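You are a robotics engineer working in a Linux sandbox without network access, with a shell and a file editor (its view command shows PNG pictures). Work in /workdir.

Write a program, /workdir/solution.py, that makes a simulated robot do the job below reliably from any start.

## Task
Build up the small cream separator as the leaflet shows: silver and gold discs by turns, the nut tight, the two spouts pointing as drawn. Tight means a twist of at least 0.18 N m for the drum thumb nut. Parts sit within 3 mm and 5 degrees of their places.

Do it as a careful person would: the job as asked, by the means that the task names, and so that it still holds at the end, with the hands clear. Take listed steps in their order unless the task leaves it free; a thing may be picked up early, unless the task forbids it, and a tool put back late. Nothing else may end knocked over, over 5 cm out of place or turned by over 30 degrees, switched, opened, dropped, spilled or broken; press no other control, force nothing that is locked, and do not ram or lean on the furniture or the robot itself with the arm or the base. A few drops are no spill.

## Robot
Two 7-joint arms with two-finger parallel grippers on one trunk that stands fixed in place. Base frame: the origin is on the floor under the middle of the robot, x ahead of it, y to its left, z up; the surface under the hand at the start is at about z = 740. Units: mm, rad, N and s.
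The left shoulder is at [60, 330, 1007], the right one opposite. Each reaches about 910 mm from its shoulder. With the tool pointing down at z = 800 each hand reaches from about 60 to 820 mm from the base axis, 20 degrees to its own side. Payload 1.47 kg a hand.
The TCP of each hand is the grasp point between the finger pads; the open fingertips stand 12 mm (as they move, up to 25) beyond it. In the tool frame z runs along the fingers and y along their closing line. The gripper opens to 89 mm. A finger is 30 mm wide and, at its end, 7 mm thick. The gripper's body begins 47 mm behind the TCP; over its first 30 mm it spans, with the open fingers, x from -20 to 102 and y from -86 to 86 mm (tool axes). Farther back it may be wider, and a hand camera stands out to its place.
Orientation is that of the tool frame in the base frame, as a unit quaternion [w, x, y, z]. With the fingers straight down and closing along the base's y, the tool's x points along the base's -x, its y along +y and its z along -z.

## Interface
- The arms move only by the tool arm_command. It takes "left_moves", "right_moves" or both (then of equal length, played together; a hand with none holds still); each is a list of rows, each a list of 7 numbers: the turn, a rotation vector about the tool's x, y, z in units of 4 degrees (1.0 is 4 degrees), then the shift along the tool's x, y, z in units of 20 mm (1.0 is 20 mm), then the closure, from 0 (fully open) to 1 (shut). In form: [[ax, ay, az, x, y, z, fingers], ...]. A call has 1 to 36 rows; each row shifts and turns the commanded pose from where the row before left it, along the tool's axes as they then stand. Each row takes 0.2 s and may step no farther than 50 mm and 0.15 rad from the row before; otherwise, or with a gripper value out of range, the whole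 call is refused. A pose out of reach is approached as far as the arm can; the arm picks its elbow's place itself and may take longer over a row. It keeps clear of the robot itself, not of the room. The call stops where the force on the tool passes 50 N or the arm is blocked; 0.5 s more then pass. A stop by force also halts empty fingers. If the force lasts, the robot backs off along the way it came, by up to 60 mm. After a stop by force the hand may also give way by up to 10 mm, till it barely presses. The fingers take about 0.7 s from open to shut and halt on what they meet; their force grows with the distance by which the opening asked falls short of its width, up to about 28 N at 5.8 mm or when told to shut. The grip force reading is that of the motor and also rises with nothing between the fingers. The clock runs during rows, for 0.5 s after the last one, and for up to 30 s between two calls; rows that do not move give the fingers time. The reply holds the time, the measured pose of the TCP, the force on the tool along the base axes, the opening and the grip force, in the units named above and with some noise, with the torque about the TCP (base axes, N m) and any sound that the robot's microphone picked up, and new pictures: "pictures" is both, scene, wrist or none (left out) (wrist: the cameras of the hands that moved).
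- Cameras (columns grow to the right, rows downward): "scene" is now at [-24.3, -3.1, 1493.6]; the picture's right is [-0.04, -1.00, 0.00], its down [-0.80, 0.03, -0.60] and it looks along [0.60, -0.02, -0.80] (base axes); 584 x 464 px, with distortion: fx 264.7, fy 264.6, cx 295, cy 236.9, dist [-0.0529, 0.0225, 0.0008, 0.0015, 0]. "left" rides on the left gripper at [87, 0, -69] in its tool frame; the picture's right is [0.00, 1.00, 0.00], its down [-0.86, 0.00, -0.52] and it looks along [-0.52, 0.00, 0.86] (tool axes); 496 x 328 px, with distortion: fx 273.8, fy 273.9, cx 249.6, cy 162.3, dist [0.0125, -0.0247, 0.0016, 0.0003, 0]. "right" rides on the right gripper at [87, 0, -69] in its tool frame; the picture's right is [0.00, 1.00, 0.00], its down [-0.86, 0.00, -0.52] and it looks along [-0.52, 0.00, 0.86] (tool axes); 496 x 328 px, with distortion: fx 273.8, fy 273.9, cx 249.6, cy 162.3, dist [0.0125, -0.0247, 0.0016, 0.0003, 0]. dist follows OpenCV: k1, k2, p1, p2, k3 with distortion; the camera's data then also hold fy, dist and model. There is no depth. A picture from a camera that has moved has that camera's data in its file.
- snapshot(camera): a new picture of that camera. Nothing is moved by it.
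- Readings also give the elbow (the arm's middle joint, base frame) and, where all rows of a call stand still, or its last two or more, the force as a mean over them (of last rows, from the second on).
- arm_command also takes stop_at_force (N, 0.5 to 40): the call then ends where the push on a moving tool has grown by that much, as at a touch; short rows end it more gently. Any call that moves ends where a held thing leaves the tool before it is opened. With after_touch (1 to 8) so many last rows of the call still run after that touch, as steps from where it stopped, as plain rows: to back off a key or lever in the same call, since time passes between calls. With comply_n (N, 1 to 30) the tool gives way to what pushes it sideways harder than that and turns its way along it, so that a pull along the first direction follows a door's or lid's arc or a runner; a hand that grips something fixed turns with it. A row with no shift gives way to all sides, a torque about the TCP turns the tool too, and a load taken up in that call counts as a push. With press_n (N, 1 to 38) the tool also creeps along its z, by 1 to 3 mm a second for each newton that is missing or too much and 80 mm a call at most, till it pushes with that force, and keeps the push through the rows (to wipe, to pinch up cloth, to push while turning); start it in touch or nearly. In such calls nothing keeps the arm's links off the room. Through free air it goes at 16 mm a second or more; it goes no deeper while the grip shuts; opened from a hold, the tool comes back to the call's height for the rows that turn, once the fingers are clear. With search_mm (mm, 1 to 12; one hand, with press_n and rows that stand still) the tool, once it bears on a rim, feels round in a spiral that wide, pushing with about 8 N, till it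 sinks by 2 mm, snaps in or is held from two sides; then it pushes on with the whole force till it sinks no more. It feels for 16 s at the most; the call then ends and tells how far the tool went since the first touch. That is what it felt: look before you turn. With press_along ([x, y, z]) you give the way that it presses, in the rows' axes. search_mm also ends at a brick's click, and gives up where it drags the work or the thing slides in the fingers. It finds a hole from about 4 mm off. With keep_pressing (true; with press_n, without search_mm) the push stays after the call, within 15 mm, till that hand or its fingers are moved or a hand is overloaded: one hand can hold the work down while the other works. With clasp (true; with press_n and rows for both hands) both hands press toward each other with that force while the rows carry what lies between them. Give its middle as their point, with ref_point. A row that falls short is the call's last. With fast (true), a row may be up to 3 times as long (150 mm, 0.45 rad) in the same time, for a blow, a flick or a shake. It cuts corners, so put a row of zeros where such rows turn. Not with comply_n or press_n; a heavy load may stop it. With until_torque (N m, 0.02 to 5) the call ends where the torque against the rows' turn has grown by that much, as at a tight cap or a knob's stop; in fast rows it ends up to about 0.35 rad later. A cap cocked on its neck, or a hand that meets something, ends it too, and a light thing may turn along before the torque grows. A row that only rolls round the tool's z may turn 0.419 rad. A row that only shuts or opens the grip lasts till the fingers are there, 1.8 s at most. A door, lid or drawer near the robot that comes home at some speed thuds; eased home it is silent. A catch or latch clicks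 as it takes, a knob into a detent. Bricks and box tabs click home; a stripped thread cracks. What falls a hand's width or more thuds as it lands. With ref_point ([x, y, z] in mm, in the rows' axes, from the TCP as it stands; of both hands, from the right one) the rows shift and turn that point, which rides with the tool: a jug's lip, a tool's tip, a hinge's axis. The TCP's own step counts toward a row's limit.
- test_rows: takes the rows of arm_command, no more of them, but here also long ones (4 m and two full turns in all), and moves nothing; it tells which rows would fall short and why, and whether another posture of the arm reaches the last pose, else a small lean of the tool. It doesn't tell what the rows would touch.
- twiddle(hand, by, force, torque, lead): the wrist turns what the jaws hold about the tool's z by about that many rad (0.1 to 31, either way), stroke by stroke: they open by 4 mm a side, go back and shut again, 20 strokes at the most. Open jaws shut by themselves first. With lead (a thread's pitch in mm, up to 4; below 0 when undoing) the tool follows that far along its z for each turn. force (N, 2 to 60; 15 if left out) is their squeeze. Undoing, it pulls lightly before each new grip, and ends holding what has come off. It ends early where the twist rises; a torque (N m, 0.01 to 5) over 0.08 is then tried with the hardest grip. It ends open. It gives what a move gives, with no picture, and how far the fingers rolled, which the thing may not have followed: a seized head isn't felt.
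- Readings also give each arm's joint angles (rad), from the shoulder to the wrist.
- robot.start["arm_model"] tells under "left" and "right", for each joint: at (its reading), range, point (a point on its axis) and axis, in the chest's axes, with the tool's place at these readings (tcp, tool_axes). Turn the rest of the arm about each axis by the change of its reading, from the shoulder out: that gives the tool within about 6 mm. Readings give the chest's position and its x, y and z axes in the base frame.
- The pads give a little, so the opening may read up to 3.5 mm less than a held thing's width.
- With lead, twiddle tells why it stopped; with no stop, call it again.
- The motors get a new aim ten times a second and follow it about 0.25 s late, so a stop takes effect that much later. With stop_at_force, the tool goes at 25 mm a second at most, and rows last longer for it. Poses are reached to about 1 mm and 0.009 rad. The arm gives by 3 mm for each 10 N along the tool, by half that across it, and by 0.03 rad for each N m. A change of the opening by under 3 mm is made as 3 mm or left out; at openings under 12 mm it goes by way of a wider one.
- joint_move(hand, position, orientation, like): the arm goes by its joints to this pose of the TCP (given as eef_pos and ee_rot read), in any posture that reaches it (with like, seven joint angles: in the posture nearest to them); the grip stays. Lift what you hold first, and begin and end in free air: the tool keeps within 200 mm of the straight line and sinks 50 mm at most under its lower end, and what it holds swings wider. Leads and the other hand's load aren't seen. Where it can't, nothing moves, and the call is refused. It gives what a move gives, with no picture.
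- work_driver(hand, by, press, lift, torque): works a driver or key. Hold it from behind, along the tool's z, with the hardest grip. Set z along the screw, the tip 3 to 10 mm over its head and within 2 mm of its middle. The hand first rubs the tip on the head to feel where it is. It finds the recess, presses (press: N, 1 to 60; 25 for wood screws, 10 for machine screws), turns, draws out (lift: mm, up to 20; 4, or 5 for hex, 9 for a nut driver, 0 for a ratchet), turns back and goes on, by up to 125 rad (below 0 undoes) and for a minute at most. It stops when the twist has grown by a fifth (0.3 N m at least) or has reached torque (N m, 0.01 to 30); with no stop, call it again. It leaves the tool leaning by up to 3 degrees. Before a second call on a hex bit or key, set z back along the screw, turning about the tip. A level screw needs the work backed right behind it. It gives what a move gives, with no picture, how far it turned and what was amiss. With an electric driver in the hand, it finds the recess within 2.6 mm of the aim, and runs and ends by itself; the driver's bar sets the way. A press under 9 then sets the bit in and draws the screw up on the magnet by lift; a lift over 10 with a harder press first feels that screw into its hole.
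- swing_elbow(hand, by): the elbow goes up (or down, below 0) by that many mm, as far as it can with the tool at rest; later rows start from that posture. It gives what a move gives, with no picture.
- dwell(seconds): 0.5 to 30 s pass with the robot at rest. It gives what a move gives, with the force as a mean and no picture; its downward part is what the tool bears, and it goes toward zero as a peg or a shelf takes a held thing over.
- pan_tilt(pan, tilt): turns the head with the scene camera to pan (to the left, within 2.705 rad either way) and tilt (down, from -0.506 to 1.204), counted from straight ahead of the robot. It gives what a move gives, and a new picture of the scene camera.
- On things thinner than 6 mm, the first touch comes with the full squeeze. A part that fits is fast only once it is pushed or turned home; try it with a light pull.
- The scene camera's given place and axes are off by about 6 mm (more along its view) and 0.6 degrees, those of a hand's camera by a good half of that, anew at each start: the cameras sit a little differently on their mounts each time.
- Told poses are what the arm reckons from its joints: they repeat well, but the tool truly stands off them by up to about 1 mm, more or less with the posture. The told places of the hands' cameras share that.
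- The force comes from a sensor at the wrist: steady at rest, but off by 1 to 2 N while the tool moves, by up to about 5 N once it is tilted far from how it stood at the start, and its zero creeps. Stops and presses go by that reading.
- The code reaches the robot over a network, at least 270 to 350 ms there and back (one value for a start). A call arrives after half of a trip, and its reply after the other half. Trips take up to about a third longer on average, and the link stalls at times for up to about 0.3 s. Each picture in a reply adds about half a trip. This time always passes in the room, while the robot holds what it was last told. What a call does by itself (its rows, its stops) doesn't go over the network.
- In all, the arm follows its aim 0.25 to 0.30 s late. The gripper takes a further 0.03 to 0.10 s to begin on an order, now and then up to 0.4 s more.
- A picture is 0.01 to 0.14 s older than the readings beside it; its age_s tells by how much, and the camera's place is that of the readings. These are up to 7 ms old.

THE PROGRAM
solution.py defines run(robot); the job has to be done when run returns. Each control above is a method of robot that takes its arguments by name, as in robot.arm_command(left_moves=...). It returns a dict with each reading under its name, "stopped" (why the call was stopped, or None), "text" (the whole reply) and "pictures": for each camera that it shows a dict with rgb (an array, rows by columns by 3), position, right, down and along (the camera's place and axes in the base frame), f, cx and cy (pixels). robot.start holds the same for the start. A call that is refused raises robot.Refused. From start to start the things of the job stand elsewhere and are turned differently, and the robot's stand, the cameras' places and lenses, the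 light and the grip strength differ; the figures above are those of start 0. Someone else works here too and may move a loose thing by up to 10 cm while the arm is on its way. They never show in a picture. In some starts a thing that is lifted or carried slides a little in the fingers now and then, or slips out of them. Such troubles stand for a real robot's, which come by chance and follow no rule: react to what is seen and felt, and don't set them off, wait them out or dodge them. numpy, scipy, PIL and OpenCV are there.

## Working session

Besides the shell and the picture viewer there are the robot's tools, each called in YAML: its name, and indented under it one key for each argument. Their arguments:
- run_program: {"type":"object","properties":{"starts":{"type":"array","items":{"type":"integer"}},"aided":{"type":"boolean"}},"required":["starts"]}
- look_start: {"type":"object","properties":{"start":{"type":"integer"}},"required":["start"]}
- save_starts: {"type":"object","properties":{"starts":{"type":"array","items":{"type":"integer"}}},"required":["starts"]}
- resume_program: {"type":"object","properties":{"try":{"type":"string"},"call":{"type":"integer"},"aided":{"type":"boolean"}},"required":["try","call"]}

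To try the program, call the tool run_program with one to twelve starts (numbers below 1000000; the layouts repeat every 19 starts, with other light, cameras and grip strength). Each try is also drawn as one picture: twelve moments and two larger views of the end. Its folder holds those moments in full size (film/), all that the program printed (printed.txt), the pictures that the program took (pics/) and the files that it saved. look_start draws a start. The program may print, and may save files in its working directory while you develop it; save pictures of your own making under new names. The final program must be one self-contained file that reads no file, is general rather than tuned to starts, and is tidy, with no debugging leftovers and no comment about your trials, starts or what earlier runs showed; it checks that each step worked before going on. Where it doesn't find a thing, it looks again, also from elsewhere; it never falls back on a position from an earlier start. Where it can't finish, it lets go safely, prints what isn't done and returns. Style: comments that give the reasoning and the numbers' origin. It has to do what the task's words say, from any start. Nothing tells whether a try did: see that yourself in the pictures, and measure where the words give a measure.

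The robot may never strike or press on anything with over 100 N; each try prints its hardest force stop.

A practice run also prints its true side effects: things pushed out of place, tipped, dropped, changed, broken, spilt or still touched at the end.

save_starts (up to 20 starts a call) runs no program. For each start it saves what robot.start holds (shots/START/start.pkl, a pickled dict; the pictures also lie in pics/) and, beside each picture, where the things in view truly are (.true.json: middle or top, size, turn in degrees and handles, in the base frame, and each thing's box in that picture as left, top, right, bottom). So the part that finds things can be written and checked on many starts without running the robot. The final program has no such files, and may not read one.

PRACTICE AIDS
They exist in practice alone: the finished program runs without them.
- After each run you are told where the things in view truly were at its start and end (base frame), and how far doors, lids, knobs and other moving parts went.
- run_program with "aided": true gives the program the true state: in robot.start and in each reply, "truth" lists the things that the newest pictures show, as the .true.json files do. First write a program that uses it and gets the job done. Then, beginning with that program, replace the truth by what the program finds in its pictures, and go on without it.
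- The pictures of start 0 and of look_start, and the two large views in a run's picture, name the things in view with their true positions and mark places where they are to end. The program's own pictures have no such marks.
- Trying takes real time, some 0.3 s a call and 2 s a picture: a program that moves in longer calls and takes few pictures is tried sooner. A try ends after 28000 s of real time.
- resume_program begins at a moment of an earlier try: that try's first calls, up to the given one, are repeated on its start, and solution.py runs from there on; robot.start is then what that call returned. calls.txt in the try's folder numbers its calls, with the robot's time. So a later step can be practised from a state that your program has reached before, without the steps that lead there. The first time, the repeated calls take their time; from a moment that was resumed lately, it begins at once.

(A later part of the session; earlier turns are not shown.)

```bash
cd /workdir/dev; cat p3_room.py
```

```text
def apart(middles, radii, cylinders):
    """For each pose (first axis), the least distance between its balls and upright cylinders."""
    beside = np.hypot(middles[..., 0, None] - cylinders[:, 0], middles[..., 1, None] - cylinders[:, 1]) - cylinders[:, 2]
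    above = middles[..., 2, None] - cylinders[:, 3]
    distance = np.where((beside > 0) & (above > 0), np.hypot(beside, above), np.maximum(beside, above))
    return (distance.min(2) - radii).min(1)


class Room:
    """What stands on the table, and the ways past it."""

    def __init__(self, hands):
        self.hands = hands
        self.stack, self.loose, self.pegs = [], [], []
        self.leaflet = self.latest = None
        self.rim_turn, self.failed = 0.0, []

    def cylinders(self, without=()):
        """Everything but these bodies.

        A missing part may stand anywhere, so the table then counts as full to the
        tank's height, and the stack as bearing the part that was last brought to it.
        """
        bodies = self.stack + self.loose
        lacking = len(bodies) + sum(hand.load is not None for hand in self.hands) <= len(STEPS)
        bodies += [self.latest] if lacking and self.latest else []
        found = [footprint(body) for body in bodies if body not in without]
        found += [[(*peg[:2], 7, TABLE + 41), (*peg[:2], 56, BOARD)] for peg in self.pegs
                  if not any(np.linalg.norm(body.foot - peg) < 8 for body in without)]
        return np.vstack(found + [(600, 0, 2000, TABLE + 112 if lacking else 0)])

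    def off_axis(self, point):
        return np.linalg.norm(point[:2] - self.stack[0].foot[:2])

    def off_leaflet(self, points):
        """From these points to the leaning sheet or what is behind it, less 25 mm for the head camera's error."""
        middle, angle = self.leaflet
        back, along, up = np.moveaxis((points - middle) @ np.array([toward(angle), toward(angle + 90), UP]).T, -1, 0)
        return np.linalg.norm(np.maximum([0.454 * up - 0.891 * back, abs(along) - 210, up - 265], 0), axis=0) - 25

    def clearance(self, hand, poses, gap, near=(), load=None):
        """The least distance from the hand to anything, for each pose. The fingers may be at the bodies `near`."""
        middles, radii = hand.balls(poses, gap)
        body, fingers = slice(FINGER_BALLS, None), slice(FINGER_BALLS)
        others = everything = self.cylinders([one for one in near if one.tip_angle() > 20])
        if near:
            # What the last of them lies on is no more in the fingers' way than the table is.
            others = self.cylinders(near)
            others[others[:, 3] < near[-1].lowest() + 2.5, 3] = 0
        distances = [apart(middles[:, body], radii[body], everything) + 5,
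                     (middles[:, body, 2] - radii[body]).min(1) - TABLE,
                     apart(middles[:, fingers], radii[fingers], others),
                     (self.off_leaflet(middles) - radii).min(1)]
        if not near:
            distances.append((middles[:, fingers, 2] - radii[fingers]).min(1) - TABLE)
        if load is not None:
            feet = poses[:, :3] + tool_axes(poses) @ load.foot
            distances += [apart(feet[:, None], 0, others + [0, 0, load.shape.radius, 0]),
                          self.off_leaflet(feet) - load.shape.radius]
            if load.kind in TROUGHS:
                trough = feet[:, None] + toward(load.yaw + poses[:, 3])[:, None] * np.array([70, 90, 110])[:, None]
                distances += [apart(trough + 18 * UP, 14, others), self.off_leaflet(trough).min(1) - 14]
        return np.minimum.reduce(distances)

    def free_pegs(self):
        return [peg for peg in self.pegs if all(np.linalg.norm(peg - body.foot) > 50 for body in self.loose)]

    def free_places(self, body, ground, room):
        """Places on the table with this much room round them, the nearest to a body first.

        Any point midway between two places where things have stood (`ground`) is sure to be on the table.
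        """
        middles = (np.array(ground)[:, None, :2] + np.array(ground)[:, :2]).reshape(-1, 2) / 2
        middles = np.unique(np.round(middles / 20) * 20, axis=0)
        middles = np.c_[middles, np.full(len(middles), TABLE)]
        free = np.minimum(apart(middles[:, None] - 100 * UP, 0, self.cylinders([body])[:-1]), self.off_leaflet(middles))
        return sorted(middles[free > room], key=lambda place: np.linalg.norm(place - body.foot))

    def low_ways(self, start, goal, load):
        """Ways for a held part that rise only beside the goal, the safest first.

        Should the part slip, a short fall on the bare table leaves it upright,
        while a fall on another part makes it tumble.
        """
        back, ways = bearing(start - goal), []
        others = self.cylinders()[:-1] + [0, 0, load.shape.radius, 0]
        for up, angle, beside, bend in product((0, 25, 60, 100), (0, 40, -40, 80, -80), (90, 135), (0, 80, -80, 160, -160)):
            first, high = raised(start, up), goal + np.r_[(load.shape.radius + beside) * toward(back + angle), 0, 0, 0]
            low = np.r_[high[:2], min(first[2], high[2]), high[3:]]
            ways.append([start, first, (first + low) / 2 + np.r_[bend * toward(back + 90), 0, 0, 0], low, high, goal])

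        def risk(way):
            feet = between(way, 15, 90)
            feet = feet[:, :3] + tool_axes(feet) @ load.foot
            over = apart((feet * [1, 1, 0])[:, None], 0, others) < 0
            return (0.3 + np.minimum(feet[:, 2] - TABLE, 90) / 90 + 3 * over).sum()

        return sorted(ways, key=risk)

    @staticmethod
    def short_ways(hand, start, goal):
        """Ways up, across and down, the shortest first."""
        rises, middle = (0, 30, 60, 100, 150, 210, 280), (start + goal) / 2
        inward = np.r_[-toward(hand.outward(middle)), 0, 0, 0]
        stops = [[]] + [[raised(middle, up) + back * inward] for up in (60, 160, 260) for back in (-90, 0, 110)]
        if hand.load is None:
            stops += [[raised(middle * [1, 1, 1, 1, 0, 0], up)] for up in (0, 100)]
        ways = [[start, raised(start, up), *stop, raised(goal, down), goal]
                for up, down, stop in product(rises, rises, stops)]
        return sorted(ways, key=lambda way: np.linalg.norm(np.diff(way, axis=0)[:, :3], axis=1).sum() + 20 * len(way))

    def route(self, hand, start, goal, gap, load=None):
        """The best way that is in reach and keeps 18 mm off everything, or at need 8 mm; or None."""
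        ends, tested = np.array([start, goal]), {}
        room = self.clearance(hand, ends, gap, load=load)
        least = {bent: min(0, hand.slack(ends, bent).min() - 1) for bent in (5, None)}

        def free(a, b, margin, bent):
            key = (a.tobytes(), b.tobytes(), margin, bent)
            if key not in tested:
                poses = between([a, b], 20, 10)
                tested[key] = (hand.slack(poses, bent).min() >= least[bent]
                               and self.clearance(hand, poses, gap, load=load).min() >= margin)
            return tested[key]

        ways = self.short_ways(hand, start, goal)
        if load is not None and self.off_axis(goal) < 80 < self.off_axis(start):
            ways = self.low_ways(start, goal, load) + ways
        for across, bent in ((18, 5), (18, None), (8, None)):
            for way in ways:
                # Only a leg straight up or down may pass as near to things as its end does.
                margins = [min(room[0] - 2, 0)] + [across] * (len(way) - 3)
                margins.append(min(room[1] - 2, 0 if np.allclose(way[-2][:2], goal[:2]) else across))
                if all(free(a, b, margin, bent) for a, b, margin in zip(way[:-1], way[1:], margins)):
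                    return way[1:]
        return None


class Grip:
    """How a kind of part is held (mm, degrees).

    width: between the pads. spare: how much wider they come down. low: the
    lowest finger corner over the part's foot. depth: how far behind the
    fingertips the part's axis crosses the pads. aside: from that axis to the
    TCP, for a wall that is pinched. lean: the most that the tool may lean.
    """

    def __init__(self, width, spare, low, depth, lean, aside=0.0):
        self.width, self.opening, self.low, self.depth = width, min(width + spare, OPEN), low, depth
        self.lean, self.aside = lean, aside

    def height(self, lean):
        """The height of the held point over the foot, and how far toward the pad's low corner it lies."""
        back, angle = -6 * np.clip(lean / 15, -1, 1), np.radians(abs(lean))
        return self.low + self.depth * np.cos(angle) + (15 - abs(back)) * np.sin(angle), back

    def poses(self, foot, headings, lean, side):
        height, back = self.height(lean)
        poses = np.zeros((len(headings), 6))
        poses[:, 3], poses[:, 4] = headings, lean
        poses[:, :3] = foot + height * UP - tool_axes(poses) @ [back, side * self.aside, finger_reach(self.width) - self.depth]
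        return poses


DISC_GRIP = Grip(56, 18, -7, 5, 40)
GRIPS = {
    "base": Grip(14, 26, 44, 12, 48),
    "silver": DISC_GRIP,
    "gold": DISC_GRIP,
    "top": Grip(22.4, 24, 17.5, 6, 32),
    "hood": Grip(67.6, 21, 16, 8, 40),
    "nut": Grip(26.4, 22, 3, 5, 40),
    "milk": Grip(5, 13, 24, 8, 32, 54.3),
    "cream": Grip(5, 13, 24, 8, 32, 54.3),
    "chamber": Grip(5, 13, 29, 8, 32, 54.3),
    "float": Grip(13.6, 22, 12.5, 6, 32),
    "tank": Grip(23.6, 30, 83, 10, 52),
}
FLAT_GRIP = Grip(56, 8, 1, 0.8, 0)
LEANS = (0, 8, 16, 24, 32, 40, 46, 52, -8, -16, -24)
LOOK_RISE = 65


def grip_for(body):
    return FLAT_GRIP if GRIPS[body.kind] is DISC_GRIP and body.foot[2] < PEG_SHOULDER - 4 else GRIPS[body.kind]


class Transfer:
    """One hand's way to take a part with a grip and to set it down at a target, over which it first rises by `lift`."""

    def __init__(self, hand, grip, body, pick, target, place, lift, cost):
        self.hand, self.grip, self.body, self.pick = hand, grip, body, pick
        self.target, self.place, self.lift, self.cost = target, place, lift, cost


def pose_costs(room, hand, poses, rise, gap, near, least):
    """How awkward it is to come down to each pose; infinite if it is out of reach or within `least` mm of a thing."""
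    slack = np.minimum(hand.slack(poses), hand.slack(raised(poses, rise)))
    costs, good = np.full(len(poses), np.inf), slack > 3
    if good.any():
        clear = np.minimum.reduce([room.clearance(hand, raised(poses[good], up), gap, near) for up in (0, 30)])
        costs[good] = np.where(clear > least, 0.08 * abs(poses[good, 3] - hand.outward(poses[good]))
                               + 0.04 * np.maximum(-hand.side * poses[good, 1], 0)
                               - 0.25 * np.minimum(slack[good], 35) - 2.0 * np.minimum(clear, 10), np.inf)
    # Each failure makes poses like it dearer, so that the next try goes about it differently.
    for pose in room.failed:
        costs += 8 * (abs(poses - pose) < [40, 40, 40, 25, 12, 90]).all(1)
    return costs


def plan_transfer(room, hand, body, target, lift, upright, least):
    """This hand's ways to take a standing part to the place of `target`, the easiest for each lean.

    The tool keeps its lean, so the part stays upright. If the target has a yaw,
    the part has to end at it, give or take the turns after which it repeats.
    """
    grip = grip_for(body)
    stack = room.stack + [body] if room.off_axis(target.foot) < 20 else [target]
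    source = room.stack + [body] if room.off_axis(body.foot) < 60 else [body]
    headings = hand.outward(body.foot) + np.arange(-140.0, 141, 10)
    if grip is FLAT_GRIP:
        headings += wrap(room.rim_turn - headings, 30)
    ends, allowed = hand.outward(target.foot) + np.arange(-140.0, 141, 10), True
    if target.yaw is not None:
        turn = target.yaw - body.yaw
        ends += wrap(headings[0] + turn - ends[0], 10)
        allowed = abs(wrap(ends - headings[:, None] - turn, PERIODS[body.kind])) < 1
    leans = [lean for lean in LEANS if abs(lean) <= (0 if upright else grip.lean)]
    for lean, side in product(leans, (-1, 1) if grip.aside else (0,)):
        picks, places = grip.poses(body.foot, headings, lean, side), grip.poses(target.foot, ends, lean, side)
        first = pose_costs(room, hand, picks, LOOK_RISE, grip.opening, source, least)
        # The camera should see the part past its neighbours.
        eyes = picks[:, :3] + tool_axes(picks) @ CAMERA
        sight = np.linspace(eyes, np.tile(body.at(body.shape.height), (len(eyes), 1)), 7, axis=1)
        first += 30 * (apart(sight, 6, room.cylinders(source)) < 0)
        if body.kind in TROUGHS:
            first[abs(wrap(headings + 90 * side - body.yaw)) < 40] = np.inf
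        if np.isfinite(first).any():
            total = first[:, None] + pose_costs(room, hand, places, lift, grip.width + 12, stack, least)
            total = np.where(allowed, total + 0.02 * abs(ends - headings[:, None]) + max(0.6 * lean, -lean), np.inf)
            i, j = np.unravel_index(total.argmin(), total.shape)
            if np.isfinite(total[i, j]):
                yield Transfer(hand, grip, body, picks[i], target, places[j], lift, total[i, j])


class Pinch:
    """A grip across a part's widest circle, which lies `height` over its foot, for a part that lies anyhow."""

    aside = 0.0

    def __init__(self, width, height):
        self.width, self.height, self.opening = width, height, min(width + 18, OPEN)
        # A part that is pinched at its very foot can be rolled further on that edge, turning between the pads.
        self.rolls = height < 1

    def poses(self, body, headings, leans, twist):
        """Tool poses at these angles, then twisted about the part's axis; and how deep the pads take the circle.

        That is up to 8 mm, as far as the fingers' low corner stays 1.5 mm over the floor.
        """
        centre, angles = body.at(self.height), np.c_[np.zeros((len(leans), 3)), headings, leans, 0 * leans]
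        axes = Rotation.from_rotvec(twist * body.axes[:, 2], degrees=True).as_matrix() @ tool_axes(angles)
        back = 6 * np.clip(axes[:, 2, 0] / -0.25, -1, 1)
        corner = abs(axes[:, 2, 0]) * (15 - abs(back)) + abs(axes[:, 2, 1]) * (self.opening / 2 + 7)
        depths = np.minimum((centre[2] - corner - body.lowest() - 1.5) / np.maximum(-axes[:, 2, 2], 0.01), 8)
        points = centre - np.einsum("nij,nj->ni", axes, np.c_[back, 0 * back, finger_reach(self.width) - depths])
        return np.array([pose_of(*one) for one in zip(points, axes, headings)]), depths


DISC_PINCH = Pinch(56, 0.75)
PINCHES = {"base": Pinch(67.6, 3.5), "silver": DISC_PINCH, "gold": DISC_PINCH, "top": Pinch(56.6, 0.75),
           "hood": Pinch(67.6, 16), "nut": Pinch(26.4, 6.5), "float": Pinch(49.2, 5)}
ROLLED = 38.0


def plan_righting(room, hand, body, places, least):
    """This hand's ways to swing a fallen part about its level diameter and to let it go nearly upright.

    From there it rocks onto its foot. Where the hand has no room for the swing,
    the part is just laid where the hand could lean over it by 60 degrees.
    """
    pinch, shape, axis = PINCHES[body.kind], body.shape, body.axes[:, 2]
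    centre, leans = body.at(pinch.height), np.arange(-60.0, 81, 5)
    turns = np.arange(0.0, 360, 15) if abs(axis[2]) > 0.99 else bearing(axis) + np.array([0, 180])
    headings, tilts = np.array(list(product(hand.outward(centre) + wrap(turns - hand.outward(centre)), leans))).T
    near = room.stack + [body] if room.off_axis(centre) < 60 else [body]
    first, picks = np.full(len(tilts), np.inf), np.zeros((len(tilts), 6))
    for twist in (0,) if abs(axis[2]) > 0.99 else (0, 18, -18, 35, -35):
        poses, depths = pinch.poses(body, headings, tilts, twist)
        costs = pose_costs(room, hand, poses, LOOK_RISE, pinch.opening, near, least) + 4 * (8 - depths) + 0.3 * abs(twist)
        better = (costs < first) & (depths > 1.5)
        first[better], picks[better] = costs[better], poses[better]
    if not np.isfinite(first).any():
        return
    # The release poses, by place, heading and lean: as low as leaves the hand 6 mm over the table.
    spots = np.array([(*place, hand.outward(place) + turn, lean, 0)
                      for place in places for turn in range(-180, 180, 15) for lean in leans])
    balls = hand_balls(pinch.opening)
    spots[:, 2] += 6 + (balls[:, 3] - tool_axes(spots)[:, 2] @ balls[:, :3].T).max(1)
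    ahead = np.c_[toward(spots[:, 3]), 0 * spots[:, :3]]
    second = np.maximum.reduce([pose_costs(room, hand, raised(spots + far * ahead, abs(far) / 2), 60, pinch.opening,
                                           [Body(body.kind, places[0])], 4.0) for far in ((-22, 0, 22) if pinch.rolls else (0,))])
    second = second.reshape(len(places), -1, len(leans))
    spots, roomy = spots.reshape(*second.shape, 6), second[..., list(leans).index(60)]
    topples = np.degrees(np.arctan2(shape.radius, shape.height / 2))
    for index in np.nonzero(np.isfinite(first))[0]:
        pick, cost, tilt = picks[index], first[index], tilts[index]
        tip = np.degrees(np.arctan2(axis @ toward(headings[index]), axis[2]))
        over = (centre - pick[:3]) @ tool_axes(pick)
        for number, lean in enumerate(leans):
            costs, left = second[..., number], wrap(tip - lean + tilt)
            if lean == tilt and abs(left) > topples - 10:
                costs = costs + 300 + (roomy if tip < 0 or abs(tip) > 170 else np.roll(roomy, 12, axis=1))
            elif abs(left) > (95 if pinch.rolls else max(topples - 10, abs(tip) - 90)):
                continue
            place = spots[..., number, :].reshape(-1, 6)[costs.argmin()]
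            last = np.radians(min(abs(left), ROLLED) if pinch.rolls and abs(left) <= 95 else left)
            lowest = ((shape.hull - pinch.height * UP) @ [np.sin(last), 0, np.cos(last)]).min()
            drop = max(place[2] + tool_axes(place)[2] @ over + lowest - TABLE, 0)
            total = (cost + costs.min() + max(abs(left) - 12, 0.2 * abs(left)) + 0.15 * (abs(tilt) + abs(lean))
                     + (4.0 if pinch.rolls else 0.8) * drop)
            if np.isfinite(total):
                yield Transfer(hand, pinch, body, pick, Body(body.kind, np.r_[place[:2], TABLE]), place, 60, total)
```

```bash
cd /workdir/dev; cat p2_motion.py; cat hook.py; cat build.py; cat sm.sh
```

```text
OPEN = 89.0
CAMERA = np.array([87.0, 0.0, -69.0])
SIGHT = np.array([-0.518, 0.0, 0.8555])
FINGER_BALLS = 6


def between(way, step, turn):
    """Poses along the legs of `way`, at most `step` mm and `turn` degrees apart, without the first."""
    poses = []
    for start, end in zip(way[:-1], way[1:]):
        change = end - start
        count = int(np.ceil(max(np.linalg.norm(change[:3]) / step, abs(change[3:]).sum() / turn, 1e-6)))
        poses.extend(start + change * (k + 1) / count for k in range(count))
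    return np.array(poses)


def hand_balls(gap):
    """Balls (x, y, z, radius in tool axes) that cover the hand; the first FINGER_BALLS are its fingers."""
    tip, half = finger_reach(gap), gap / 2
    pairs = [(10, half + 3.5, tip - 5, 6), (-10, half + 3.5, tip - 5, 6), (0, half + 6, tip - 22, 15),
             (0, half + 8, tip - 45, 14), (0, 40 + 0.42 * gap, -45 - 0.27 * gap, 13),
             (0, 27, -72, 29), (0, 18, -115, 38), (-48, 7, -88, 11), (-48, 7, -107, 11), (0, 46, -168, 12)]
    singles = [(0, 0, -72, 28), (0, 0, -160, 44), (0, 0, -205, 45), (0, 0, -250, 52),
               (93, 0, -83, 23), (60, 0, -105, 10)]
    return np.array([(x, side * y, z, r) for x, y, z, r in pairs for side in (-1, 1)] + singles, float)


class Hand:
    """One arm: where it can go, and the calls that move it."""

    def __init__(self, link, name):
        self.link, self.name = link, name
        self.side = 1 if name == "left" else -1
        start = link.robot.start
        self.shoulder = (np.array(start["chest position"], float)
                         + np.array(start["arm_model"][name]["point"][0]) @ np.array(start["chest axes"]))
        self.mount = np.zeros(6)
        self.opening, self.load, self.transfer = OPEN, None, None
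        self.aim = self.pose()

    def read(self, what):
        return np.array(self.link.last[f"{self.name}_{what}"], float)

    def pose(self):
        point = self.read("eef_pos")
        axes = Rotation.from_quat(np.roll(self.read("ee_rot"), -1)).as_matrix()
        return pose_of(point, axes, self.outward(point) + self.side * np.degrees(self.read("joint angles")[6]))

    def gap(self):
        return float(self.read("finger_gap"))

    def outward(self, point):
        """The heading straight away from the shoulder, where the last joint is in mid range."""
        return bearing(point[..., :3] - self.shoulder)

    def posture(self, poses):
        """Wrist, elbow, the wrist's bend and the last joint's turn, with the elbow up.

        From arm_model: the wrist lies 247 mm behind the TCP and 76 mm off the
        tool's axis, the upper arm is 298 mm long, the forearm 351 mm, and the
        forearm's own axis dips by 12.75 degrees from that line.
        """
        axes = tool_axes(poses)
        along, behind = axes[..., 2], poses[:, :3] - 247 * axes[..., 2]
        forearm = unit(behind - self.shoulder)
        for _ in range(3):
            across = forearm - along * (forearm * along).sum(1, keepdims=True)
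            wrists = behind - 76 * unit(across)
            span = wrists - self.shoulder
            length = np.clip(np.linalg.norm(span, axis=1), 100, 648)
            dip = (np.arcsin(unit(span)[:, 2])
                   - np.arccos((length ** 2 + 351 ** 2 - 298 ** 2) / (2 * 351 * length)))[:, None]
            level = toward(bearing(span))
            elbows = wrists - 351 * (level * np.cos(dip) + UP * np.sin(dip))
            forearm = level * np.cos(dip - 0.2225) + UP * np.sin(dip - 0.2225)
        bend = np.arctan2((forearm * unit(across)).sum(1), (forearm * along).sum(1))
        turn = np.arccos(np.clip((unit(across) * axes[..., 0]).sum(1), -1, 1))
        return wrists, elbows, np.degrees(bend), np.degrees(turn)

    def slack(self, poses, bent=14.5):
        """How many mm of reach are left; negative where a pose is not to be used.

        Shoulder to wrist spans 180 to 648 mm and the last joint 175 degrees each
        way. The ends are shunned, and so are the trunk, the other shoulder and the
        far side of the table, where the other arm waits. A straight wrist may flip
        over, so it has to stay `bent` by some degrees; None lets it pass through.
        """
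        wrists, _, bend, turn = self.posture(poses)
        span = np.linalg.norm(wrists - self.shoulder, axis=1)
        middles, radii = self.balls(poses, 60)
        trunk = np.hypot(middles[..., 0], np.maximum(abs(middles[..., 1]) - 150, 0)) - radii
        other = np.linalg.norm(middles - self.shoulder * [1, -1, 1], axis=2) - radii
        limits = [640 - span, span - 235, 3 * (150 - abs(poses[:, 3] - self.outward(poses))),
                  380 + self.side * poses[:, 1], trunk[:, :-3].min(1) - 80, other.min(1) - 130]
        if bent is not None:
            limits += [3 * (150 - turn), 3.4 * (bend - bent), 3 * (135 - bend)]
        return np.minimum.reduce(limits)

    def balls(self, poses, gap):
        """Middles and radii of balls that cover the hand and the forearm."""
        local = hand_balls(gap)
        middles = poses[:, None, :3] + np.einsum("nij,kj->nki", tool_axes(poses), local[:, :3])
        wrists, elbows = self.posture(poses)[:2]
        forearm = wrists[:, None] + (elbows - wrists)[:, None] * np.array([0, 0.2, 0.4, 0.6])[:, None]
        return np.concatenate([middles, forearm], 1), np.r_[local[:, 3], np.full(4, 55.0)]

    def command(self, poses, **options):
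        """Send rows through these poses. True if nothing stopped them or kept them short."""
        closure = float(np.clip(1 - self.opening / OPEN, 0, 1))
        chain = np.vstack([self.aim, poses])
        axes = tool_axes(chain)
        turns = Rotation.from_matrix(axes[:-1].transpose(0, 2, 1) @ axes[1:]).as_rotvec(degrees=True)
        shifts = np.einsum("nji,nj->ni", axes[:-1], np.diff(chain[:, :3], axis=0))
        rows = np.c_[turns / 4, shifts / 20, np.full(len(turns), closure)].tolist()
        for first in range(0, len(rows), 36):
            now = {key: value for key, value in options.items() if key != "pictures" or first + 36 >= len(rows)}
            reply = self.link.call("arm_command", **{f"{self.name}_moves": rows[first:first + 36]}, **now)
            if reply["stopped"] or "out of reach" in reply["text"]:
                self.aim = self.pose()
                return False
        # The joints stick by up to half a millimetre, so a reading corrects the aim only in part.
        drift = self.pose() - chain[-1]
        drift[3] = wrap(drift[3])
        self.aim = chain[-1] + (drift if "press_n" in options or "comply_n" in options else 0.25 * drift)
        return True

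    def move(self, *way, step=35.0, settle=2, **options):
        """Go through these poses. Still rows at the end let the arm catch up with its aim."""
        poses = between([self.aim, *way], step, 7.5)
        return self.command(np.vstack([poses] + [poses[-1]] * settle), **options)

    def must_move(self, *way, **options):
        if not self.move(*way, **options):
            raise Trouble(f"the {self.name} hand stopped short ({self.link.last['stopped'] or 'out of reach'})")

    def set_opening(self, opening, **options):
        self.opening = float(np.clip(opening, 0, OPEN))
        self.command(np.array([self.aim] * 2), **options)

    def holding(self):
        """Whether the fingers still stand on a part, short of the opening asked."""
        return self.load is not None and self.gap() > self.opening + 2.5

    def carried(self, pose):
        """The held part, were the tool at this pose."""
        axes = tool_axes(pose)
        yaw = None if self.load.yaw is None else wrap(self.load.yaw + pose[3])
        return Body(self.load.kind, pose[:3] + axes @ self.load.foot, axes @ self.load.axes, yaw, self.load.swell)

    def hold(self, body, pose):
        """Note that this body rides with the tool, which stands at this pose."""
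        axes = tool_axes(pose)
        yaw = None if body.yaw is None else body.yaw - pose[3]
        self.load = Body(body.kind, (body.foot - pose[:3]) @ axes, axes.T @ body.axes, yaw, body.swell)

    def view(self):
        """What the hand's camera sees: the last reply's picture if there is one, else a new one."""
        pictures = self.link.last.get("pictures") or {}
        if self.name not in pictures:
            pictures = self.link.call("snapshot", camera=self.name)["pictures"]
        return View(pictures[self.name], self.mount, self.pose(), self.gap())

    def sighting(self, point, distance, heading, lean):
        """The pose whose camera looks straight at a point from this far."""
        pose = np.r_[0, 0, 0, heading, lean, 0.0]
        pose[:3] = point - tool_axes(pose) @ (CAMERA + distance * SIGHT)
        return pose

    def home(self):
        """Beside the work and 300 mm over the table, out of the other arm's way."""
        return np.r_[self.shoulder[:2] + (280, self.side * 230), TABLE + 330, self.side * 40, 0, 0]

    def at_home(self):
        return np.linalg.norm(self.aim[:3] - self.home()[:3]) < 30

    def wound_up(self, far=90):
        """Whether the arm has drifted far from the elbow-up posture on which all reach is reckoned."""
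        joints = np.degrees(self.read("joint angles"))
        strayed = np.linalg.norm(self.read("elbow") - self.posture(self.aim[None])[1][0])
        swung = abs(joints[0] + self.side * self.outward(self.aim))
        return strayed > far or swung > 75 or abs(joints[4]) > 100 or joints[5] < 0

    def unwind(self):
        """Go home by the joints, into the posture with the elbow up and the last joint centred."""
        pose = self.home()
        angle = -self.side * np.radians(self.outward(pose))
        quaternion = np.roll(Rotation.from_matrix(tool_axes(pose)).as_quat(), 1)
        # The robot's search for a way may fail once and succeed the next time.
        self.link.call("joint_move", 4, hand=self.name, position=pose[:3].tolist(), orientation=quaternion.tolist(),
                       like=[angle, 0.0, 0.0, 2.0, 0.0, 1.2, 0.0])
        self.aim = self.pose()


class Link:
    """The robot, and the newest of each of its readings."""

    def __init__(self, robot):
        self.robot, self.last = robot, dict(robot.start)

    def call(self, control, tries=1, **arguments):
        try:
            reply = getattr(self.robot, control)(**arguments)
        except self.robot.Refused as refusal:
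            if tries > 1:
                return self.call(control, tries - 1, **arguments)
            raise Trouble(f"{control} was refused ({refusal})") from refusal
        self.last = {**self.last, "pictures": {}, **reply}
        return reply


# ---- development wrapper ----
import pickle, traceback, time, random
LOG = []
TAG = [""]
DBG = open("dbg.txt", "w")
STATES = {}
JOB = []
INJECT = 0.0
STATE = None
PREP = []
#CONFIG
class Spy:
    def __init__(s, robot):
        s._r = robot; s.start = robot.start; s.Refused = robot.Refused; s.n = 0; s.done = set()
        s.rnd = random.Random(str(robot.start["right_eef_pos"]) + str(INJECT))
    def __getattr__(s, name):
        def f(**k):
            slip = False
            if INJECT and name == "arm_command" and TAG[0] == "hover":
                key = [a for a in k if a.endswith("_moves")][0]; job = JOB[0]; hand = job.hands[key[0] == "r"]
                if hand.load and len(job.room.stack) not in s.done:
                    s.done.add(len(job.room.stack))
                    if s.rnd.random() < INJECT:
                        rows = [list(r) for r in k[key][:s.rnd.randint(2, min(len(k[key]), 16))]]
                        rows[-1][6] = max(0, 1 - (hand.gap() + 8) / 89); slip = True
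                        k = {key: rows}; dbg("INJECT", hand.load.kind, len(rows))
            r = getattr(s._r, name)(**k); s.n += 1
            if slip:
                r = dict(r); r["stopped"] = "injected slip"; hand.opening = 89 * (1 - rows[-1][6])
            rec = {a: b for a, b in r.items() if a != "pictures"}
            rec["pictures"] = {c: {a: (cv2.imencode(".png", b)[1] if a == "rgb" else b) for a, b in p.items()} for c, p in (r.get("pictures") or {}).items()}
            LOG.append(dict(n=s.n, call=name, args=k, rep=rec, tag=TAG[0]))
            if "out of reach" in r["text"]:
                dbg("  SHORT", [l[:230] for l in r["text"].split("\n") if "out of reach" in l])
            odd = [l for l in r["text"].split("\n") if not l.startswith(("left", "right", "chest", "head pan", "time_s", "fingers rolled", "strokes", "picture", "taken")) and "as much as was asked" not in l]
            if odd: dbg("  TEXT", name, [l[:200] for l in odd])
            return r
        return f
def dbg(*a):
    print(f"[{len(LOG)}]", *[np.round(v, 2) if isinstance(v, (np.ndarray, float, np.floating)) else v for v in a], file=DBG, flush=True)
np.set_printoptions(suppress=True, linewidth=200)
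def _b(b): return (b.kind, b.foot.tolist(), np.array(b.axes).tolist(), None if b.yaw is None else float(b.yaw))
def dump(job):
    r = job.room; L = lambda v: [np.array(x).tolist() for x in v]
    return dict(mounts=L(h.mount for h in job.hands), centres=L(job.centres[h] for h in job.hands), stack=[_b(b) for b in r.stack], loose=[_b(b) for b in r.loose],
                pegs=L(r.pegs), leaflet=L(r.leaflet), ground=L(job.ground), hints=L(job.hints), fallen=sorted(job.fallen), tight=job.nut_tight,
                bearer=job.bearer and job.bearer.name, start={k: job.link.robot.start[k] for k in ("chest position", "chest axes", "arm_model")},
                last={k: v for k, v in job.link.last.items() if k.startswith(("left_", "right_"))}, opening=[h.opening for h in job.hands])
def restore(robot, s):
    robot.start = {**s["last"], **robot.start, **s["start"]}
    job = Job(robot); r = job.room; A = lambda v: [np.array(x) for x in v]; B = lambda v: [Body(k, f, np.array(a), y) for k, f, a, y in v]
    for h, m, c, o in zip(job.hands, A(s["mounts"]), A(s["centres"]), s["opening"]): h.mount = m; job.centres[h] = c; h.opening = o
    r.stack, r.loose, r.pegs, r.leaflet, job.fallen = B(s["stack"]), B(s["loose"]), A(s["pegs"]), tuple(A(s["leaflet"])), set(s["fallen"]) if isinstance(s.get("fallen"), list) else set()
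    job.ground, job.hints, job.nut_tight = A(s["ground"]), A(s["hints"]), s["tight"]
    job.bearer = {h.name: h for h in job.hands}.get(s["bearer"])
    return job
_install, _init = Job.install, Job.__init__
def install(self, kind, seat):
    STATES[len(LOG)] = dump(self); _install(self, kind, seat)
def init(self, robot):
    _init(self, robot); JOB[:] = [self]
Job.install, Job.__init__ = install, init
_run = run
Grip.rolls = False
def prep(job, kind, lean, end, up, nth=0):
    """take a part with this lean, and let it go with the lean `end` at a free place"""
    body = [b for b in job.room.loose if b.kind == kind and b.tip_angle() < 1 and (kind not in ON_PEGS or b.foot[2] > 750)][nth]; grip = GRIPS[kind]; best = (np.inf,)
    P = job.room.free_places(body, job.ground, body.shape.radius + 45)[:60]
    for hand in job.hands:
        picks = grip.poses(body.foot, hand.outward(body.foot) + np.arange(-140.0, 141, 10), lean, 1)
        a = pose_costs(job.room, hand, picks, 65, grip.opening, [body], 1)
        spots = np.array([(*p[:2], TABLE + up, hand.outward(p) + t, end, 0) for p in P for t in range(-135, 136, 15)])
        b = pose_costs(job.room, hand, spots, 60, grip.opening, [Body(kind, P[0])], 3)
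        best = min(best, (a.min() + b.min(), hand, picks[a.argmin()], spots[b.argmin()]), key=lambda v: v[0])
    if len(best) < 2: dbg("no prep"); return
    _, hand, pick, spot = best
    t = Transfer(hand, grip, body, pick, Body(kind, np.r_[spot[:2], TABLE]), spot, 60, 0)
    job.grasp(t); job.stand_up(t); job.search()
_pts = Job.plan_to_stand
def pts(self, body, seat, least):
    t = _pts(self, body, seat, least)
    if t and PREP and t.grip is FLAT_GRIP: t.cost -= 1000
    return t
Job.plan_to_stand = pts
def _dev(robot):
    if STATE: job = restore(robot, STATE)
    else:
        job = Job(robot); job.persist(job.find_stand); job.persist(job.survey)
    if STATE: job.fallen.update(job.missing())
    for item in PREP: job.persist(prep, job, *item)
    for kind, seat in STEPS[len(job.room.stack) - 1:][:COUNT]:
        if not job.persist(job.install, kind, seat):
            dbg("GAVE UP", kind); print("gave up", kind)
            if kind not in ("silver", "gold", "top", "nut", "float"): break
            job.room.stack.append(job.target(None, kind, seat))
            while True:
                try: job.missing(); break
                except ValueError: job.room.loose.remove([b for b in job.room.loose if b.kind == kind][-1])
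def run(robot):
    global print
    try:
        if INJECT:
            import builtins
            print = lambda *a, **k: builtins.print(*a, **k) if k or not a[0].startswith("Trouble") else None
        (_dev if INJECT or STATE or PREP else _run)(Spy(robot))
    except Exception:
        dbg(traceback.format_exc()); print(traceback.format_exc()[-200:])
    finally:
        pickle.dump(LOG, open("log.pkl", "wb")); pickle.dump(STATES, open("states.pkl", "wb"))
        print("calls", len(LOG), "cpu", round(time.process_time(), 1))
# build.py [inject=P] [state=RUN:start:call] [count=N] [tries=N]
import sys,glob,ast,pickle
o=dict(a.split('=') for a in sys.argv[1:])
src=''.join(open(f).read() for f in sorted(glob.glob('/workdir/dev/p[0-9]_*.py')))
if 'final' in o:
    import re
    src=''.join(l for l in src.splitlines(True) if not re.match(r'\s*(if .*: )?(dbg\(|TAG\[0\])',l))
    assert 'dbg' not in src and 'TAG' not in src
    ast.parse(src); open('/workdir/solution.py','w').write(src); sys.exit()
cfg=f"INJECT = {o.get('inject',0)}\nCOUNT = {o.get('count',20)}\nTRIES = {o.get('tries','TRIES')}\n"
cfg+=f"PREP = {[[p.split(',')[0],*map(int,p.split(',')[1:])] for p in o['prep'].split(';')] if 'prep' in o else []}\n"
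if 'state' in o:
    import numpy as np
    r,s,c=o['state'].split(':'); d=glob.glob(f'/workdir/runs/{int(r):03d}_start{s}*')[0]
    S=pickle.load(open(d+'/states.pkl','rb'))
    def plain(v): return {k:plain(x) for k,x in v.items()} if isinstance(v,dict) else [plain(x) for x in v] if isinstance(v,(list,tuple)) else v.tolist() if hasattr(v,'tolist') else v
    if int(c) not in S: print('calls with state',list(S)); sys.exit(1)
    cfg+=f"STATE = {plain(S[int(c)])!r}\n"
src+=open('/workdir/dev/hook.py').read().replace('#CONFIG\n',cfg)
if 'exp' in o: src+=open('/workdir/dev/'+o['exp']).read()
ast.parse(src); open('/workdir/solution.py','w').write(src)
#!/bin/sh
# summary of troubles in a run
for d in /workdir/runs/$1*; do echo "== $(basename $d)"; grep -E "TROUBLE|INJECT|measure |SHORT|no look|stays|touch |felt|GAVE|Traceback|rolled \[|=====" $d/dbg.txt | sed -E 's/ +/ /g; s/===== (\w+) (\w)\w+ \[ ?([-0-9]+)\.[0-9]* ([-0-9]+).*/=\1:\2(\3,\4)/; s/stopped short \(stopped in row ([0-9]+).*left the tool.*/SLIP \1/; s/\.([0-9])[0-9]/.\1/g; s/TROUBLE the/!!/' | awk '/\] =/{p=$0; if(f)print; f=0; next} {if(p!=""&&!q[p]++ && !seen[p])print p; print; f=1}' | uniq | cut -c1-150; done
```

```bash
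cd /workdir/dev; sed -n 1,340p p1_vision.py
```

```text
class Shape:
    """A turned part: its section, and the circles where it shows a crisp edge.

    All are in (radius, height over the foot), measured in close pictures. The
    `lower` circles show well only from close by or from the side, and those
    `under` it only from below.
    """

    CELL = 0.5

    def __init__(self, sections, circles, lower=(), under=()):
        corners = np.concatenate(sections)
        self.radius, self.height = corners.max(0)
        self.circles, self.lower, self.under = list(circles), list(lower), list(under)
        self.solid = np.zeros((int(self.height / self.CELL) + 3, int(self.radius / self.CELL) + 3), np.uint8)
        for section in sections:
            cv2.fillPoly(self.solid, [np.round(np.array(section) / self.CELL).astype(np.int32)], 1)
        self.hull = turned(np.insert(corners, 1, 0, axis=1), np.arange(0, 360, 15.0)).reshape(-1, 3)
        # Cylinders (radius, top) that cover the part; steps of up to 4 mm in height stand in for a cone.
        columns = np.nonzero(self.solid.any(0))[0][::-1]
        tops = np.array([np.nonzero(self.solid[:, column:].any(1))[0][-1] * self.CELL for column in columns])
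        last = np.nonzero(np.diff(np.r_[tops // 4, -1]))[0]
        self.steps = np.c_[columns[np.r_[0, last[:-1] + 1]] * self.CELL, tops[last]]

    def contains(self, local):
        row = np.round(local[..., 2] / self.CELL).astype(int)
        column = np.round(np.hypot(local[..., 0], local[..., 1]) / self.CELL).astype(int)
        rows, columns = self.solid.shape
        return (row >= 0) & (self.solid[np.clip(row, 0, rows - 1), np.minimum(column, columns - 1)] > 0)

    def outline(self, eye, spacing):
        """Points about `spacing` mm apart on the circles that show from this eye, their tangents and circle numbers."""
        circles = self.circles + (self.lower if np.linalg.norm(eye) < 165 or unit(eye)[2] < 0.55 else [])
        points, tangents, numbers = [], [], []
        for number, (radius, height) in enumerate(circles + (self.under if eye[2] < 0 else [])):
            count = int(np.clip(2 * np.pi * radius / spacing, 16, 120))
            angles = (np.arange(count) + 0.5) * 360.0 / count
            points.append(radius * toward(angles) + height * UP)
            tangents.append(toward(angles + 90))
            numbers.append(np.full(count, number))
        return np.concatenate(points), np.concatenate(tangents), np.concatenate(numbers)

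    def skin(self):
        """Points spread over the faces that look up."""
        radii = np.linspace(0, self.radius - 1.5, 12)[2:]
        columns = self.solid[:, np.round(radii / self.CELL).astype(int)]
        tops = (columns * np.arange(len(columns))[:, None]).max(0) * self.CELL
        points = radii[:, None, None] * toward(np.arange(0, 360, 15.0)) + tops[:, None, None] * UP
        return points[columns.any(0)].reshape(-1, 3)


def ring(inner, outer, low, high):
    return [(inner, low), (outer, low), (outer, high), (inner, high)]


def spout(bore):
    return Shape([ring(53.3, 56.6, 8, 38), ring(bore, 53.3, 0, 9), ring(bore, bore + 3.1, 0, 20)],
                 [(56.6, 38), (53.3, 38), (bore + 3.1, 20), (bore, 20)], [(56.6, 8), (bore, 0)])


DISC = Shape([[(7.5, 15), (12.5, 15), (27, 0), (28, 0), (28, 1.5), (13, 16.5), (7.5, 16.5)]],
             [(28, 1.5), (13, 16.5), (7.5, 16.5)], under=[(13, 11.5), (8, 13)])
SHAPES = {
    "stand": Shape([ring(53.8, 57.8, 88, 112),
                    [(0, 0), (44, 0), (36, 25), (36, 60), (57.8, 78), (57.8, 90), (0, 90)],
                    ring(0, 14.8, 88, 95), ring(0, 4.5, 93, 105)],
                   [(57.8, 112), (53.8, 112), (14.8, 95)]),
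    "tank": Shape([[(0, 0), (53.3, 0), (57, 11), (82.2, 40), (82.2, 94.5), (79.2, 94.5), (79.2, 41), (54, 13), (0, 13)],
                   ring(0, 5.5, 10, 86), ring(0, 11.8, 86, 107)],
                  [(82.2, 94.5), (79.2, 94.5), (11.8, 107)], [(53.3, 0)]),
    "milk": spout(37.4),
    "cream": spout(31.5),
    "chamber": Shape([ring(53.3, 56.6, 8, 45), ring(4.7, 53.3, 0, 19), ring(27.7, 30.8, 19, 27)],
                     [(56.6, 45), (53.3, 45), (30.8, 27), (27.7, 27), (4.7, 19)], [(56.6, 8), (4.7, 0)]),
    "hood": Shape([[(31, 0), (33.8, 0), (33.8, 31.5), (16, 49), (16, 59.5), (7.5, 59.5), (7.5, 50), (31, 30)]],
                  [(33.8, 31.5), (16, 59.5), (7.5, 59.5)], [(33.8, 0), (31, 0), (16, 49)]),
    "base": Shape([[(0, 0), (33.8, 0), (33.8, 7), (24, 7.4), (13, 19), (13, 21), (7, 21), (7, 67),
                    (6, 68.5), (6, 77), (5.1, 77.8), (0, 77.8)]],
                  [(33.8, 7), (24, 7.4), (13, 21), (5.1, 77.8)], [(33.8, 0)]),
    "top": Shape([[(7.5, 15), (12.5, 15), (27.3, 0), (28.3, 0), (28.3, 1.5), (13, 17), (11.2, 17),
                   (11.2, 26.8), (7.5, 26.8)]],
                 [(28.3, 1.5), (11.2, 26.8), (7.5, 26.8)], under=[(13, 11.5), (8, 13)]),
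    "silver": DISC,
    "gold": DISC,
    "float": Shape([ring(0, 24.6, 0, 10), ring(0, 6.7, 10, 24)], [(24.6, 10), (6.7, 24)], [(24.6, 0)]),
    "nut": Shape([ring(6, 13.1, 0, 13)], [(13.1, 13), (6, 13)], [(13.1, 0), (6, 0)]),
}
NAMES = {"base": "drum base", "silver": "silver disc", "gold": "gold disc", "top": "top disc", "hood": "drum hood",
         "nut": "thumb nut", "milk": "milk spout", "cream": "cream spout", "chamber": "float chamber",
         "float": "float", "tank": "milk tank"}

# Hue (degrees), least saturation and least brightness of the coloured parts; the others are grey or white.
TINTS = {"stand": (-15, 16, 0.3, 0.15), "cream": (28, 65, 0.42, 0.15), "gold": (31, 65, 0.45, 0.25),
         "nut": (24, 68, 0.3, 0.2), "top": (200, 240, 0.25, 0.15), "float": (10, 28, 0.52, 0.55),
         "chamber": (90, 170, 0.19, 0.15), "mat": (65, 175, 0.11, 0.1)}


def tinted(kind, rgb):
    """Which pixels have the colour of this kind of part, or of the mat."""
    hue, saturation, value = np.moveaxis(cv2.cvtColor(rgb / np.float32(255), cv2.COLOR_RGB2HSV), -1, 0)
    if kind not in TINTS:
        return (saturation < 0.36) & (value > 0.2) & ~(tinted("mat", rgb) & (value < 0.56))
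    low, high, vivid, bright = TINTS[kind]
    return ((hue - low) % 360 < high - low) & (saturation > vivid) & (value > bright)


class Body:
    """A part at a place: the middle of its foot, its axes and, where it matters, its turn.

    Glare and blur make a part look up to 0.3 mm larger or smaller. That is its
    swell, which would otherwise be taken for a change of distance.
    """

    def __init__(self, kind, foot, axes=np.eye(3), yaw=None, swell=0.0):
        self.kind, self.shape = kind, SHAPES[kind]
        self.foot, self.axes, self.yaw, self.swell = np.array(foot, float), axes, yaw, swell
        self.merit = 0.0

    def shifted(self, step, pivot=0.0):
        """Moved by step[:3], and tipped by step[3:5] (rad, own x and y) about its axis point `pivot` mm up."""
        axes = self.axes @ Rotation.from_rotvec([step[3], step[4], 0]).as_matrix()
        return Body(self.kind, self.at(pivot) + step[:3] - pivot * axes[:, 2], axes, self.yaw, self.swell)

    def at(self, height):
        return self.foot + height * self.axes[:, 2]

    def middle(self):
        return self.at(self.shape.height / 2)

    def lowest(self):
        return self.world(self.shape.hull)[:, 2].min()

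    def world(self, local):
        return local @ self.axes.T + self.foot

    def tip_angle(self):
        return np.degrees(np.arccos(np.clip(self.axes[2, 2], -1, 1)))

    def hides(self, points, eye):
        """Which points lie behind this part. The first 2 mm are spared for its own edges."""
        local, way = (points - self.foot) @ self.axes, unit(eye - points) @ self.axes
        way[abs(way) < 1e-6] = 1e-6
        reach = self.shape.radius
        ends = (np.array([[-reach, -reach, 0], [reach, reach, self.shape.height]])[:, None] - local) / way
        enter, leave = np.maximum(ends.min(0).max(1), 2.0), ends.max(0).min(1)
        hidden = leave > enter
        if hidden.any():
            steps = enter[hidden, None] + np.arange(0, (leave - enter).max(), 1.5)
            hidden[hidden] = self.shape.contains(local[hidden, None] + way[hidden, None] * steps[..., None]).any(1)
        return hidden


class View:
    """A picture with its camera. `mount` corrects the told camera: shift and turn in its own axes."""

    def __init__(self, picture, mount=np.zeros(6), tool=None, gap=None):
        self.picture, self.tool, self.gap = picture, tool, gap
        self.rgb = np.asarray(picture["rgb"], np.float32)
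        self.focal = np.array([picture["f"], picture.get("fy", picture["f"])])
        self.centre = np.array([picture["cx"], picture["cy"]])
        self.dist = np.array(picture.get("dist", np.zeros(5)), float)
        left, _, right = np.linalg.svd(np.array([picture["right"], picture["down"], picture["along"]], float))
        self.told = left @ right
        self.remount(mount)
        self.clear, self.edge_field = self.finger_free(), None

    def remount(self, mount):
        self.eye = np.array(self.picture["position"], float) + mount[:3] @ self.told
        self.axes = Rotation.from_rotvec(mount[3:]).as_matrix().T @ self.told

    def project(self, points):
        local = (points - self.eye) @ self.axes.T
        flat = np.clip(local[..., :2] / np.maximum(local[..., 2:], 1.0), -1.6, 1.6)
        x, y = flat[..., 0], flat[..., 1]
        k1, k2, p1, p2, k3 = self.dist
        r2 = x * x + y * y
        gain = 1 + r2 * (k1 + r2 * (k2 + r2 * k3))
        bent = np.stack([x * gain + 2 * p1 * x * y + p2 * (r2 + 2 * x * x),
                         y * gain + p1 * (r2 + 2 * y * y) + 2 * p2 * x * y], -1)
        return bent * self.focal + self.centre

    def on_level(self, pixels, height):
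        """Where the rays through these pixels meet the level plane at this height."""
        flat = ((np.asarray(pixels, float) - self.centre) / self.focal).reshape(-1, 1, 2)
        flat = cv2.undistortPoints(flat, np.eye(3), self.dist).reshape(-1, 2)
        rays = np.c_[flat, np.ones(len(flat))] @ self.axes
        return self.eye + rays * ((height - self.eye[2]) / np.minimum(rays[:, 2], -1e-3))[:, None]

    def finger_free(self):
        """The pixels that neither the picture's border nor the hand's own fingers spoil."""
        clear = np.zeros(self.rgb.shape[:2], np.uint8)
        clear[3:-3, 3:-3] = 1
        if self.tool is not None:
            tip, axes = finger_reach(self.gap), tool_axes(self.tool)
            # Pad, back plate and link, each as (half width, inner y, outer y, from z, to z) and 1 mm oversize.
            for wide, inner, outer, low, high in ((16, -1, 8, 1, -40), (11, 0, 14, -9, -40), (16, -2, 20, -36, -62)):
                for side in (-1, 1):
                    box = np.array([(x, side * (self.gap / 2 + y), tip + z)
                                    for x in (-wide, wide) for y in (inner, outer) for z in (low, high)])
                    corners = np.round(self.project(box @ axes.T + self.tool[:3])).astype(np.int32)
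                    cv2.fillConvexPoly(clear, cv2.convexHull(corners), 0)
        return clear

    def sample(self, image, pixels, method=cv2.INTER_LINEAR):
        """The image's values at a two-dimensional array of pixel places; zero outside it."""
        return cv2.remap(image, pixels.astype(np.float32), None, method)

    def shows(self, points, blockers=()):
        seen = self.sample(self.clear, self.project(points)[None], cv2.INTER_NEAREST)[0] > 0
        for body in blockers:
            if seen.any():
                seen[seen] = ~body.hides(points[seen], self.eye)
        return seen

    def normals(self, points, tangents):
        along = unit(self.project(points + 0.1 * tangents) - self.project(points))
        return np.stack([along[..., 1], -along[..., 0]], -1)

    def edges(self, points, tangents, window):
        """The colour edge within `window` pixels across each curve point: place, normal, strength."""
        pixels, normals = self.project(points), self.normals(points, tangents)
        offsets = np.arange(-window - 1.5, window + 1.51, 0.25)
        strip = self.sample(self.rgb, pixels[:, None] + normals[:, None] * offsets[:, None], cv2.INTER_CUBIC)
        slope = 4 * np.linalg.norm(ndimage.gaussian_filter1d(strip, 2, axis=1, order=1, mode="nearest"), axis=2)
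        before, here, after = slope[:, :-2], slope[:, 1:-1], slope[:, 2:]
        # A near weak edge beats a far strong one, as most parts have edges a few pixels apart.
        merit = np.where((here > before) & (here >= after) & (abs(offsets[1:-1]) <= window),
                         np.sqrt(here) * np.exp(-(offsets[1:-1] / window) ** 2), 0)
        pick = np.arange(len(points)), merit.argmax(1)
        bend = np.minimum(before[pick] - 2 * here[pick] + after[pick], -1e-6)
        offset = offsets[1:-1][pick[1]] + 0.125 * np.clip((before[pick] - after[pick]) / bend, -2, 2)
        return pixels + normals * offset[:, None], normals, np.where(merit[pick] > 0, here[pick], 0)

    def alignment(self, points, tangents, shifts=np.zeros((1, 3))):
        """For each shift of these curve points: 1 on a strong edge that runs their way, -1 across one."""
        if self.edge_field is None:
            self.edge_field = edge_field(self.rgb)
        x, y = self.normals(points, tangents).T
        found = self.sample(self.edge_field, self.project(points + shifts[:, None]))
        return found[..., 0] * (x * x - y * y) + found[..., 1] * 2 * x * y

    def scale(self, point):
        """Millimetres per pixel at this point."""
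        return np.linalg.norm(point - self.eye) / self.focal[0]


def edge_field(rgb, blur=0.8):
    """Doubling the angle makes light-to-dark and dark-to-light edges alike; 4 levels a pixel count half."""
    smooth = cv2.GaussianBlur(rgb, (0, 0), blur)
    across, down = cv2.Sobel(smooth, -1, 1, 0, scale=1 / 8), cv2.Sobel(smooth, -1, 0, 1, scale=1 / 8)
    xx, yy, xy = (product @ np.ones(3, np.float32) for product in (across * across, down * down, across * down))
    size = np.sqrt(xx + yy)
    return np.dstack([xx - yy, 2 * xy]) / ((size + 4.0) * (size + 1e-3))[..., None]


FIXED = 1e-4
STANDING = (2, 2, 0.5, FIXED, FIXED, 0.3)
TIPPED = (2, 2, 1, 0.04, 0.04, 0.1)


def solve(misses, values, spread, scale):
    """Two rounds of robust Gauss-Newton; `spread` is how far each value is expected to be from zero."""
    for _ in range(2):
        miss = misses(values)
        slopes = np.stack([misses(values + 1e-3 * probe) - miss for probe in np.diag(spread)], 1) * 1e3
        weights = 1 / (1 + (miss / scale) ** 2)
        normal = slopes.T @ (slopes * weights[:, None]) + np.eye(len(values))
        values = values - spread * np.linalg.solve(normal, slopes.T @ (miss * weights) + values / spread)
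    return values


def visible_outline(view, body, blockers=()):
    """The outline points that this view shows (own axes), their tangents, circles and share of the whole."""
    spacing = 3 * view.scale(body.at(body.shape.height))
    points, tangents, numbers = body.shape.outline((view.eye - body.foot) @ body.axes, spacing)
    seen = view.shows(body.world(points), [body, *blockers])
    points = points + body.swell * np.cross(tangents, UP)
    return points[seen], tangents[seen], numbers[seen], seen.sum() / (numbers < len(body.shape.circles)).sum()


def grid(reach, step):
    """Level shifts within `reach` mm."""
    line = np.arange(-np.ceil(reach / step), np.ceil(reach / step) + 1) * step
    shifts = np.stack(np.meshgrid(line, line, [0.0]), -1).reshape(-1, 3)
    return shifts[np.linalg.norm(shifts, axis=1) <= reach + step / 2]


def match(view, body, blockers=()):
    """The share of the visible outline that lies within 0.8 pixels of an edge running its way."""
    points, tangents, numbers, share = visible_outline(view, body, blockers)
    if share < 0.15:
        return 0.0
    points, tangents = body.world(points), tangents @ body.axes.T
    found, normals, strength = view.edges(points, tangents, 1.5)
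    hit = ((strength > 3) & (abs(((found - view.project(points)) * normals).sum(1)) < 0.8)
           & (view.alignment(points, tangents)[0] > 0.15))
    counts = np.bincount(numbers)
    weights = np.minimum(counts, 12)
    return float((np.bincount(numbers, hit) / np.maximum(counts, 1) * weights).sum() / weights.sum())


def sighted(view, body, window, blockers=()):
    """The visible outline points, their outward directions, the edges found near them and their weighted normals."""
    points, tangents, _, _ = visible_outline(view, body, blockers)
    if len(points) < 12:
        return None
    found, normals, strength = view.edges(body.world(points), tangents @ body.axes.T, window)
    return points, np.cross(tangents, UP), found, normals * (strength / (strength + 6))[:, None]


def fit(views, body, spread, blockers=(), pivot=0.0, windows=(2.0, 1.4, 1.2)):
    """Refine a body's place on the pictures' edges. `spread`: the doubt in x, y, z, both tips (rad) and swell."""
    def placed(step):
        moved = body.shifted(step, pivot)
        moved.swell += step[5]
        return moved

    step = np.zeros(6)
    for window in windows:
        sights = [(view, *sight) for view in views if (sight := sighted(view, placed(step), window, blockers))]

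        def misses(trial, swell=step[5]):
            moved = placed(trial)
            return np.concatenate([((view.project(moved.world(points + (trial[5] - swell) * outward)) - found)
                                    * normals).sum(1) for view, points, outward, found, normals in sights])

        if sights:
            step = solve(misses, step, np.array(spread), window / 4)
    return placed(step)


def locate(view, body, shifts, spread, blockers=(), tries=3, pivot=0.0):
    """Try these shifts of a body, refine the best few that lie well apart, and keep the one that matches best."""
    points, tangents, _, _ = visible_outline(view, body, blockers)
    best = body.shifted(np.zeros(5))
    if len(points) < 12:
        return best
    thinned = slice(None, None, 1 + len(points) // 160)
```

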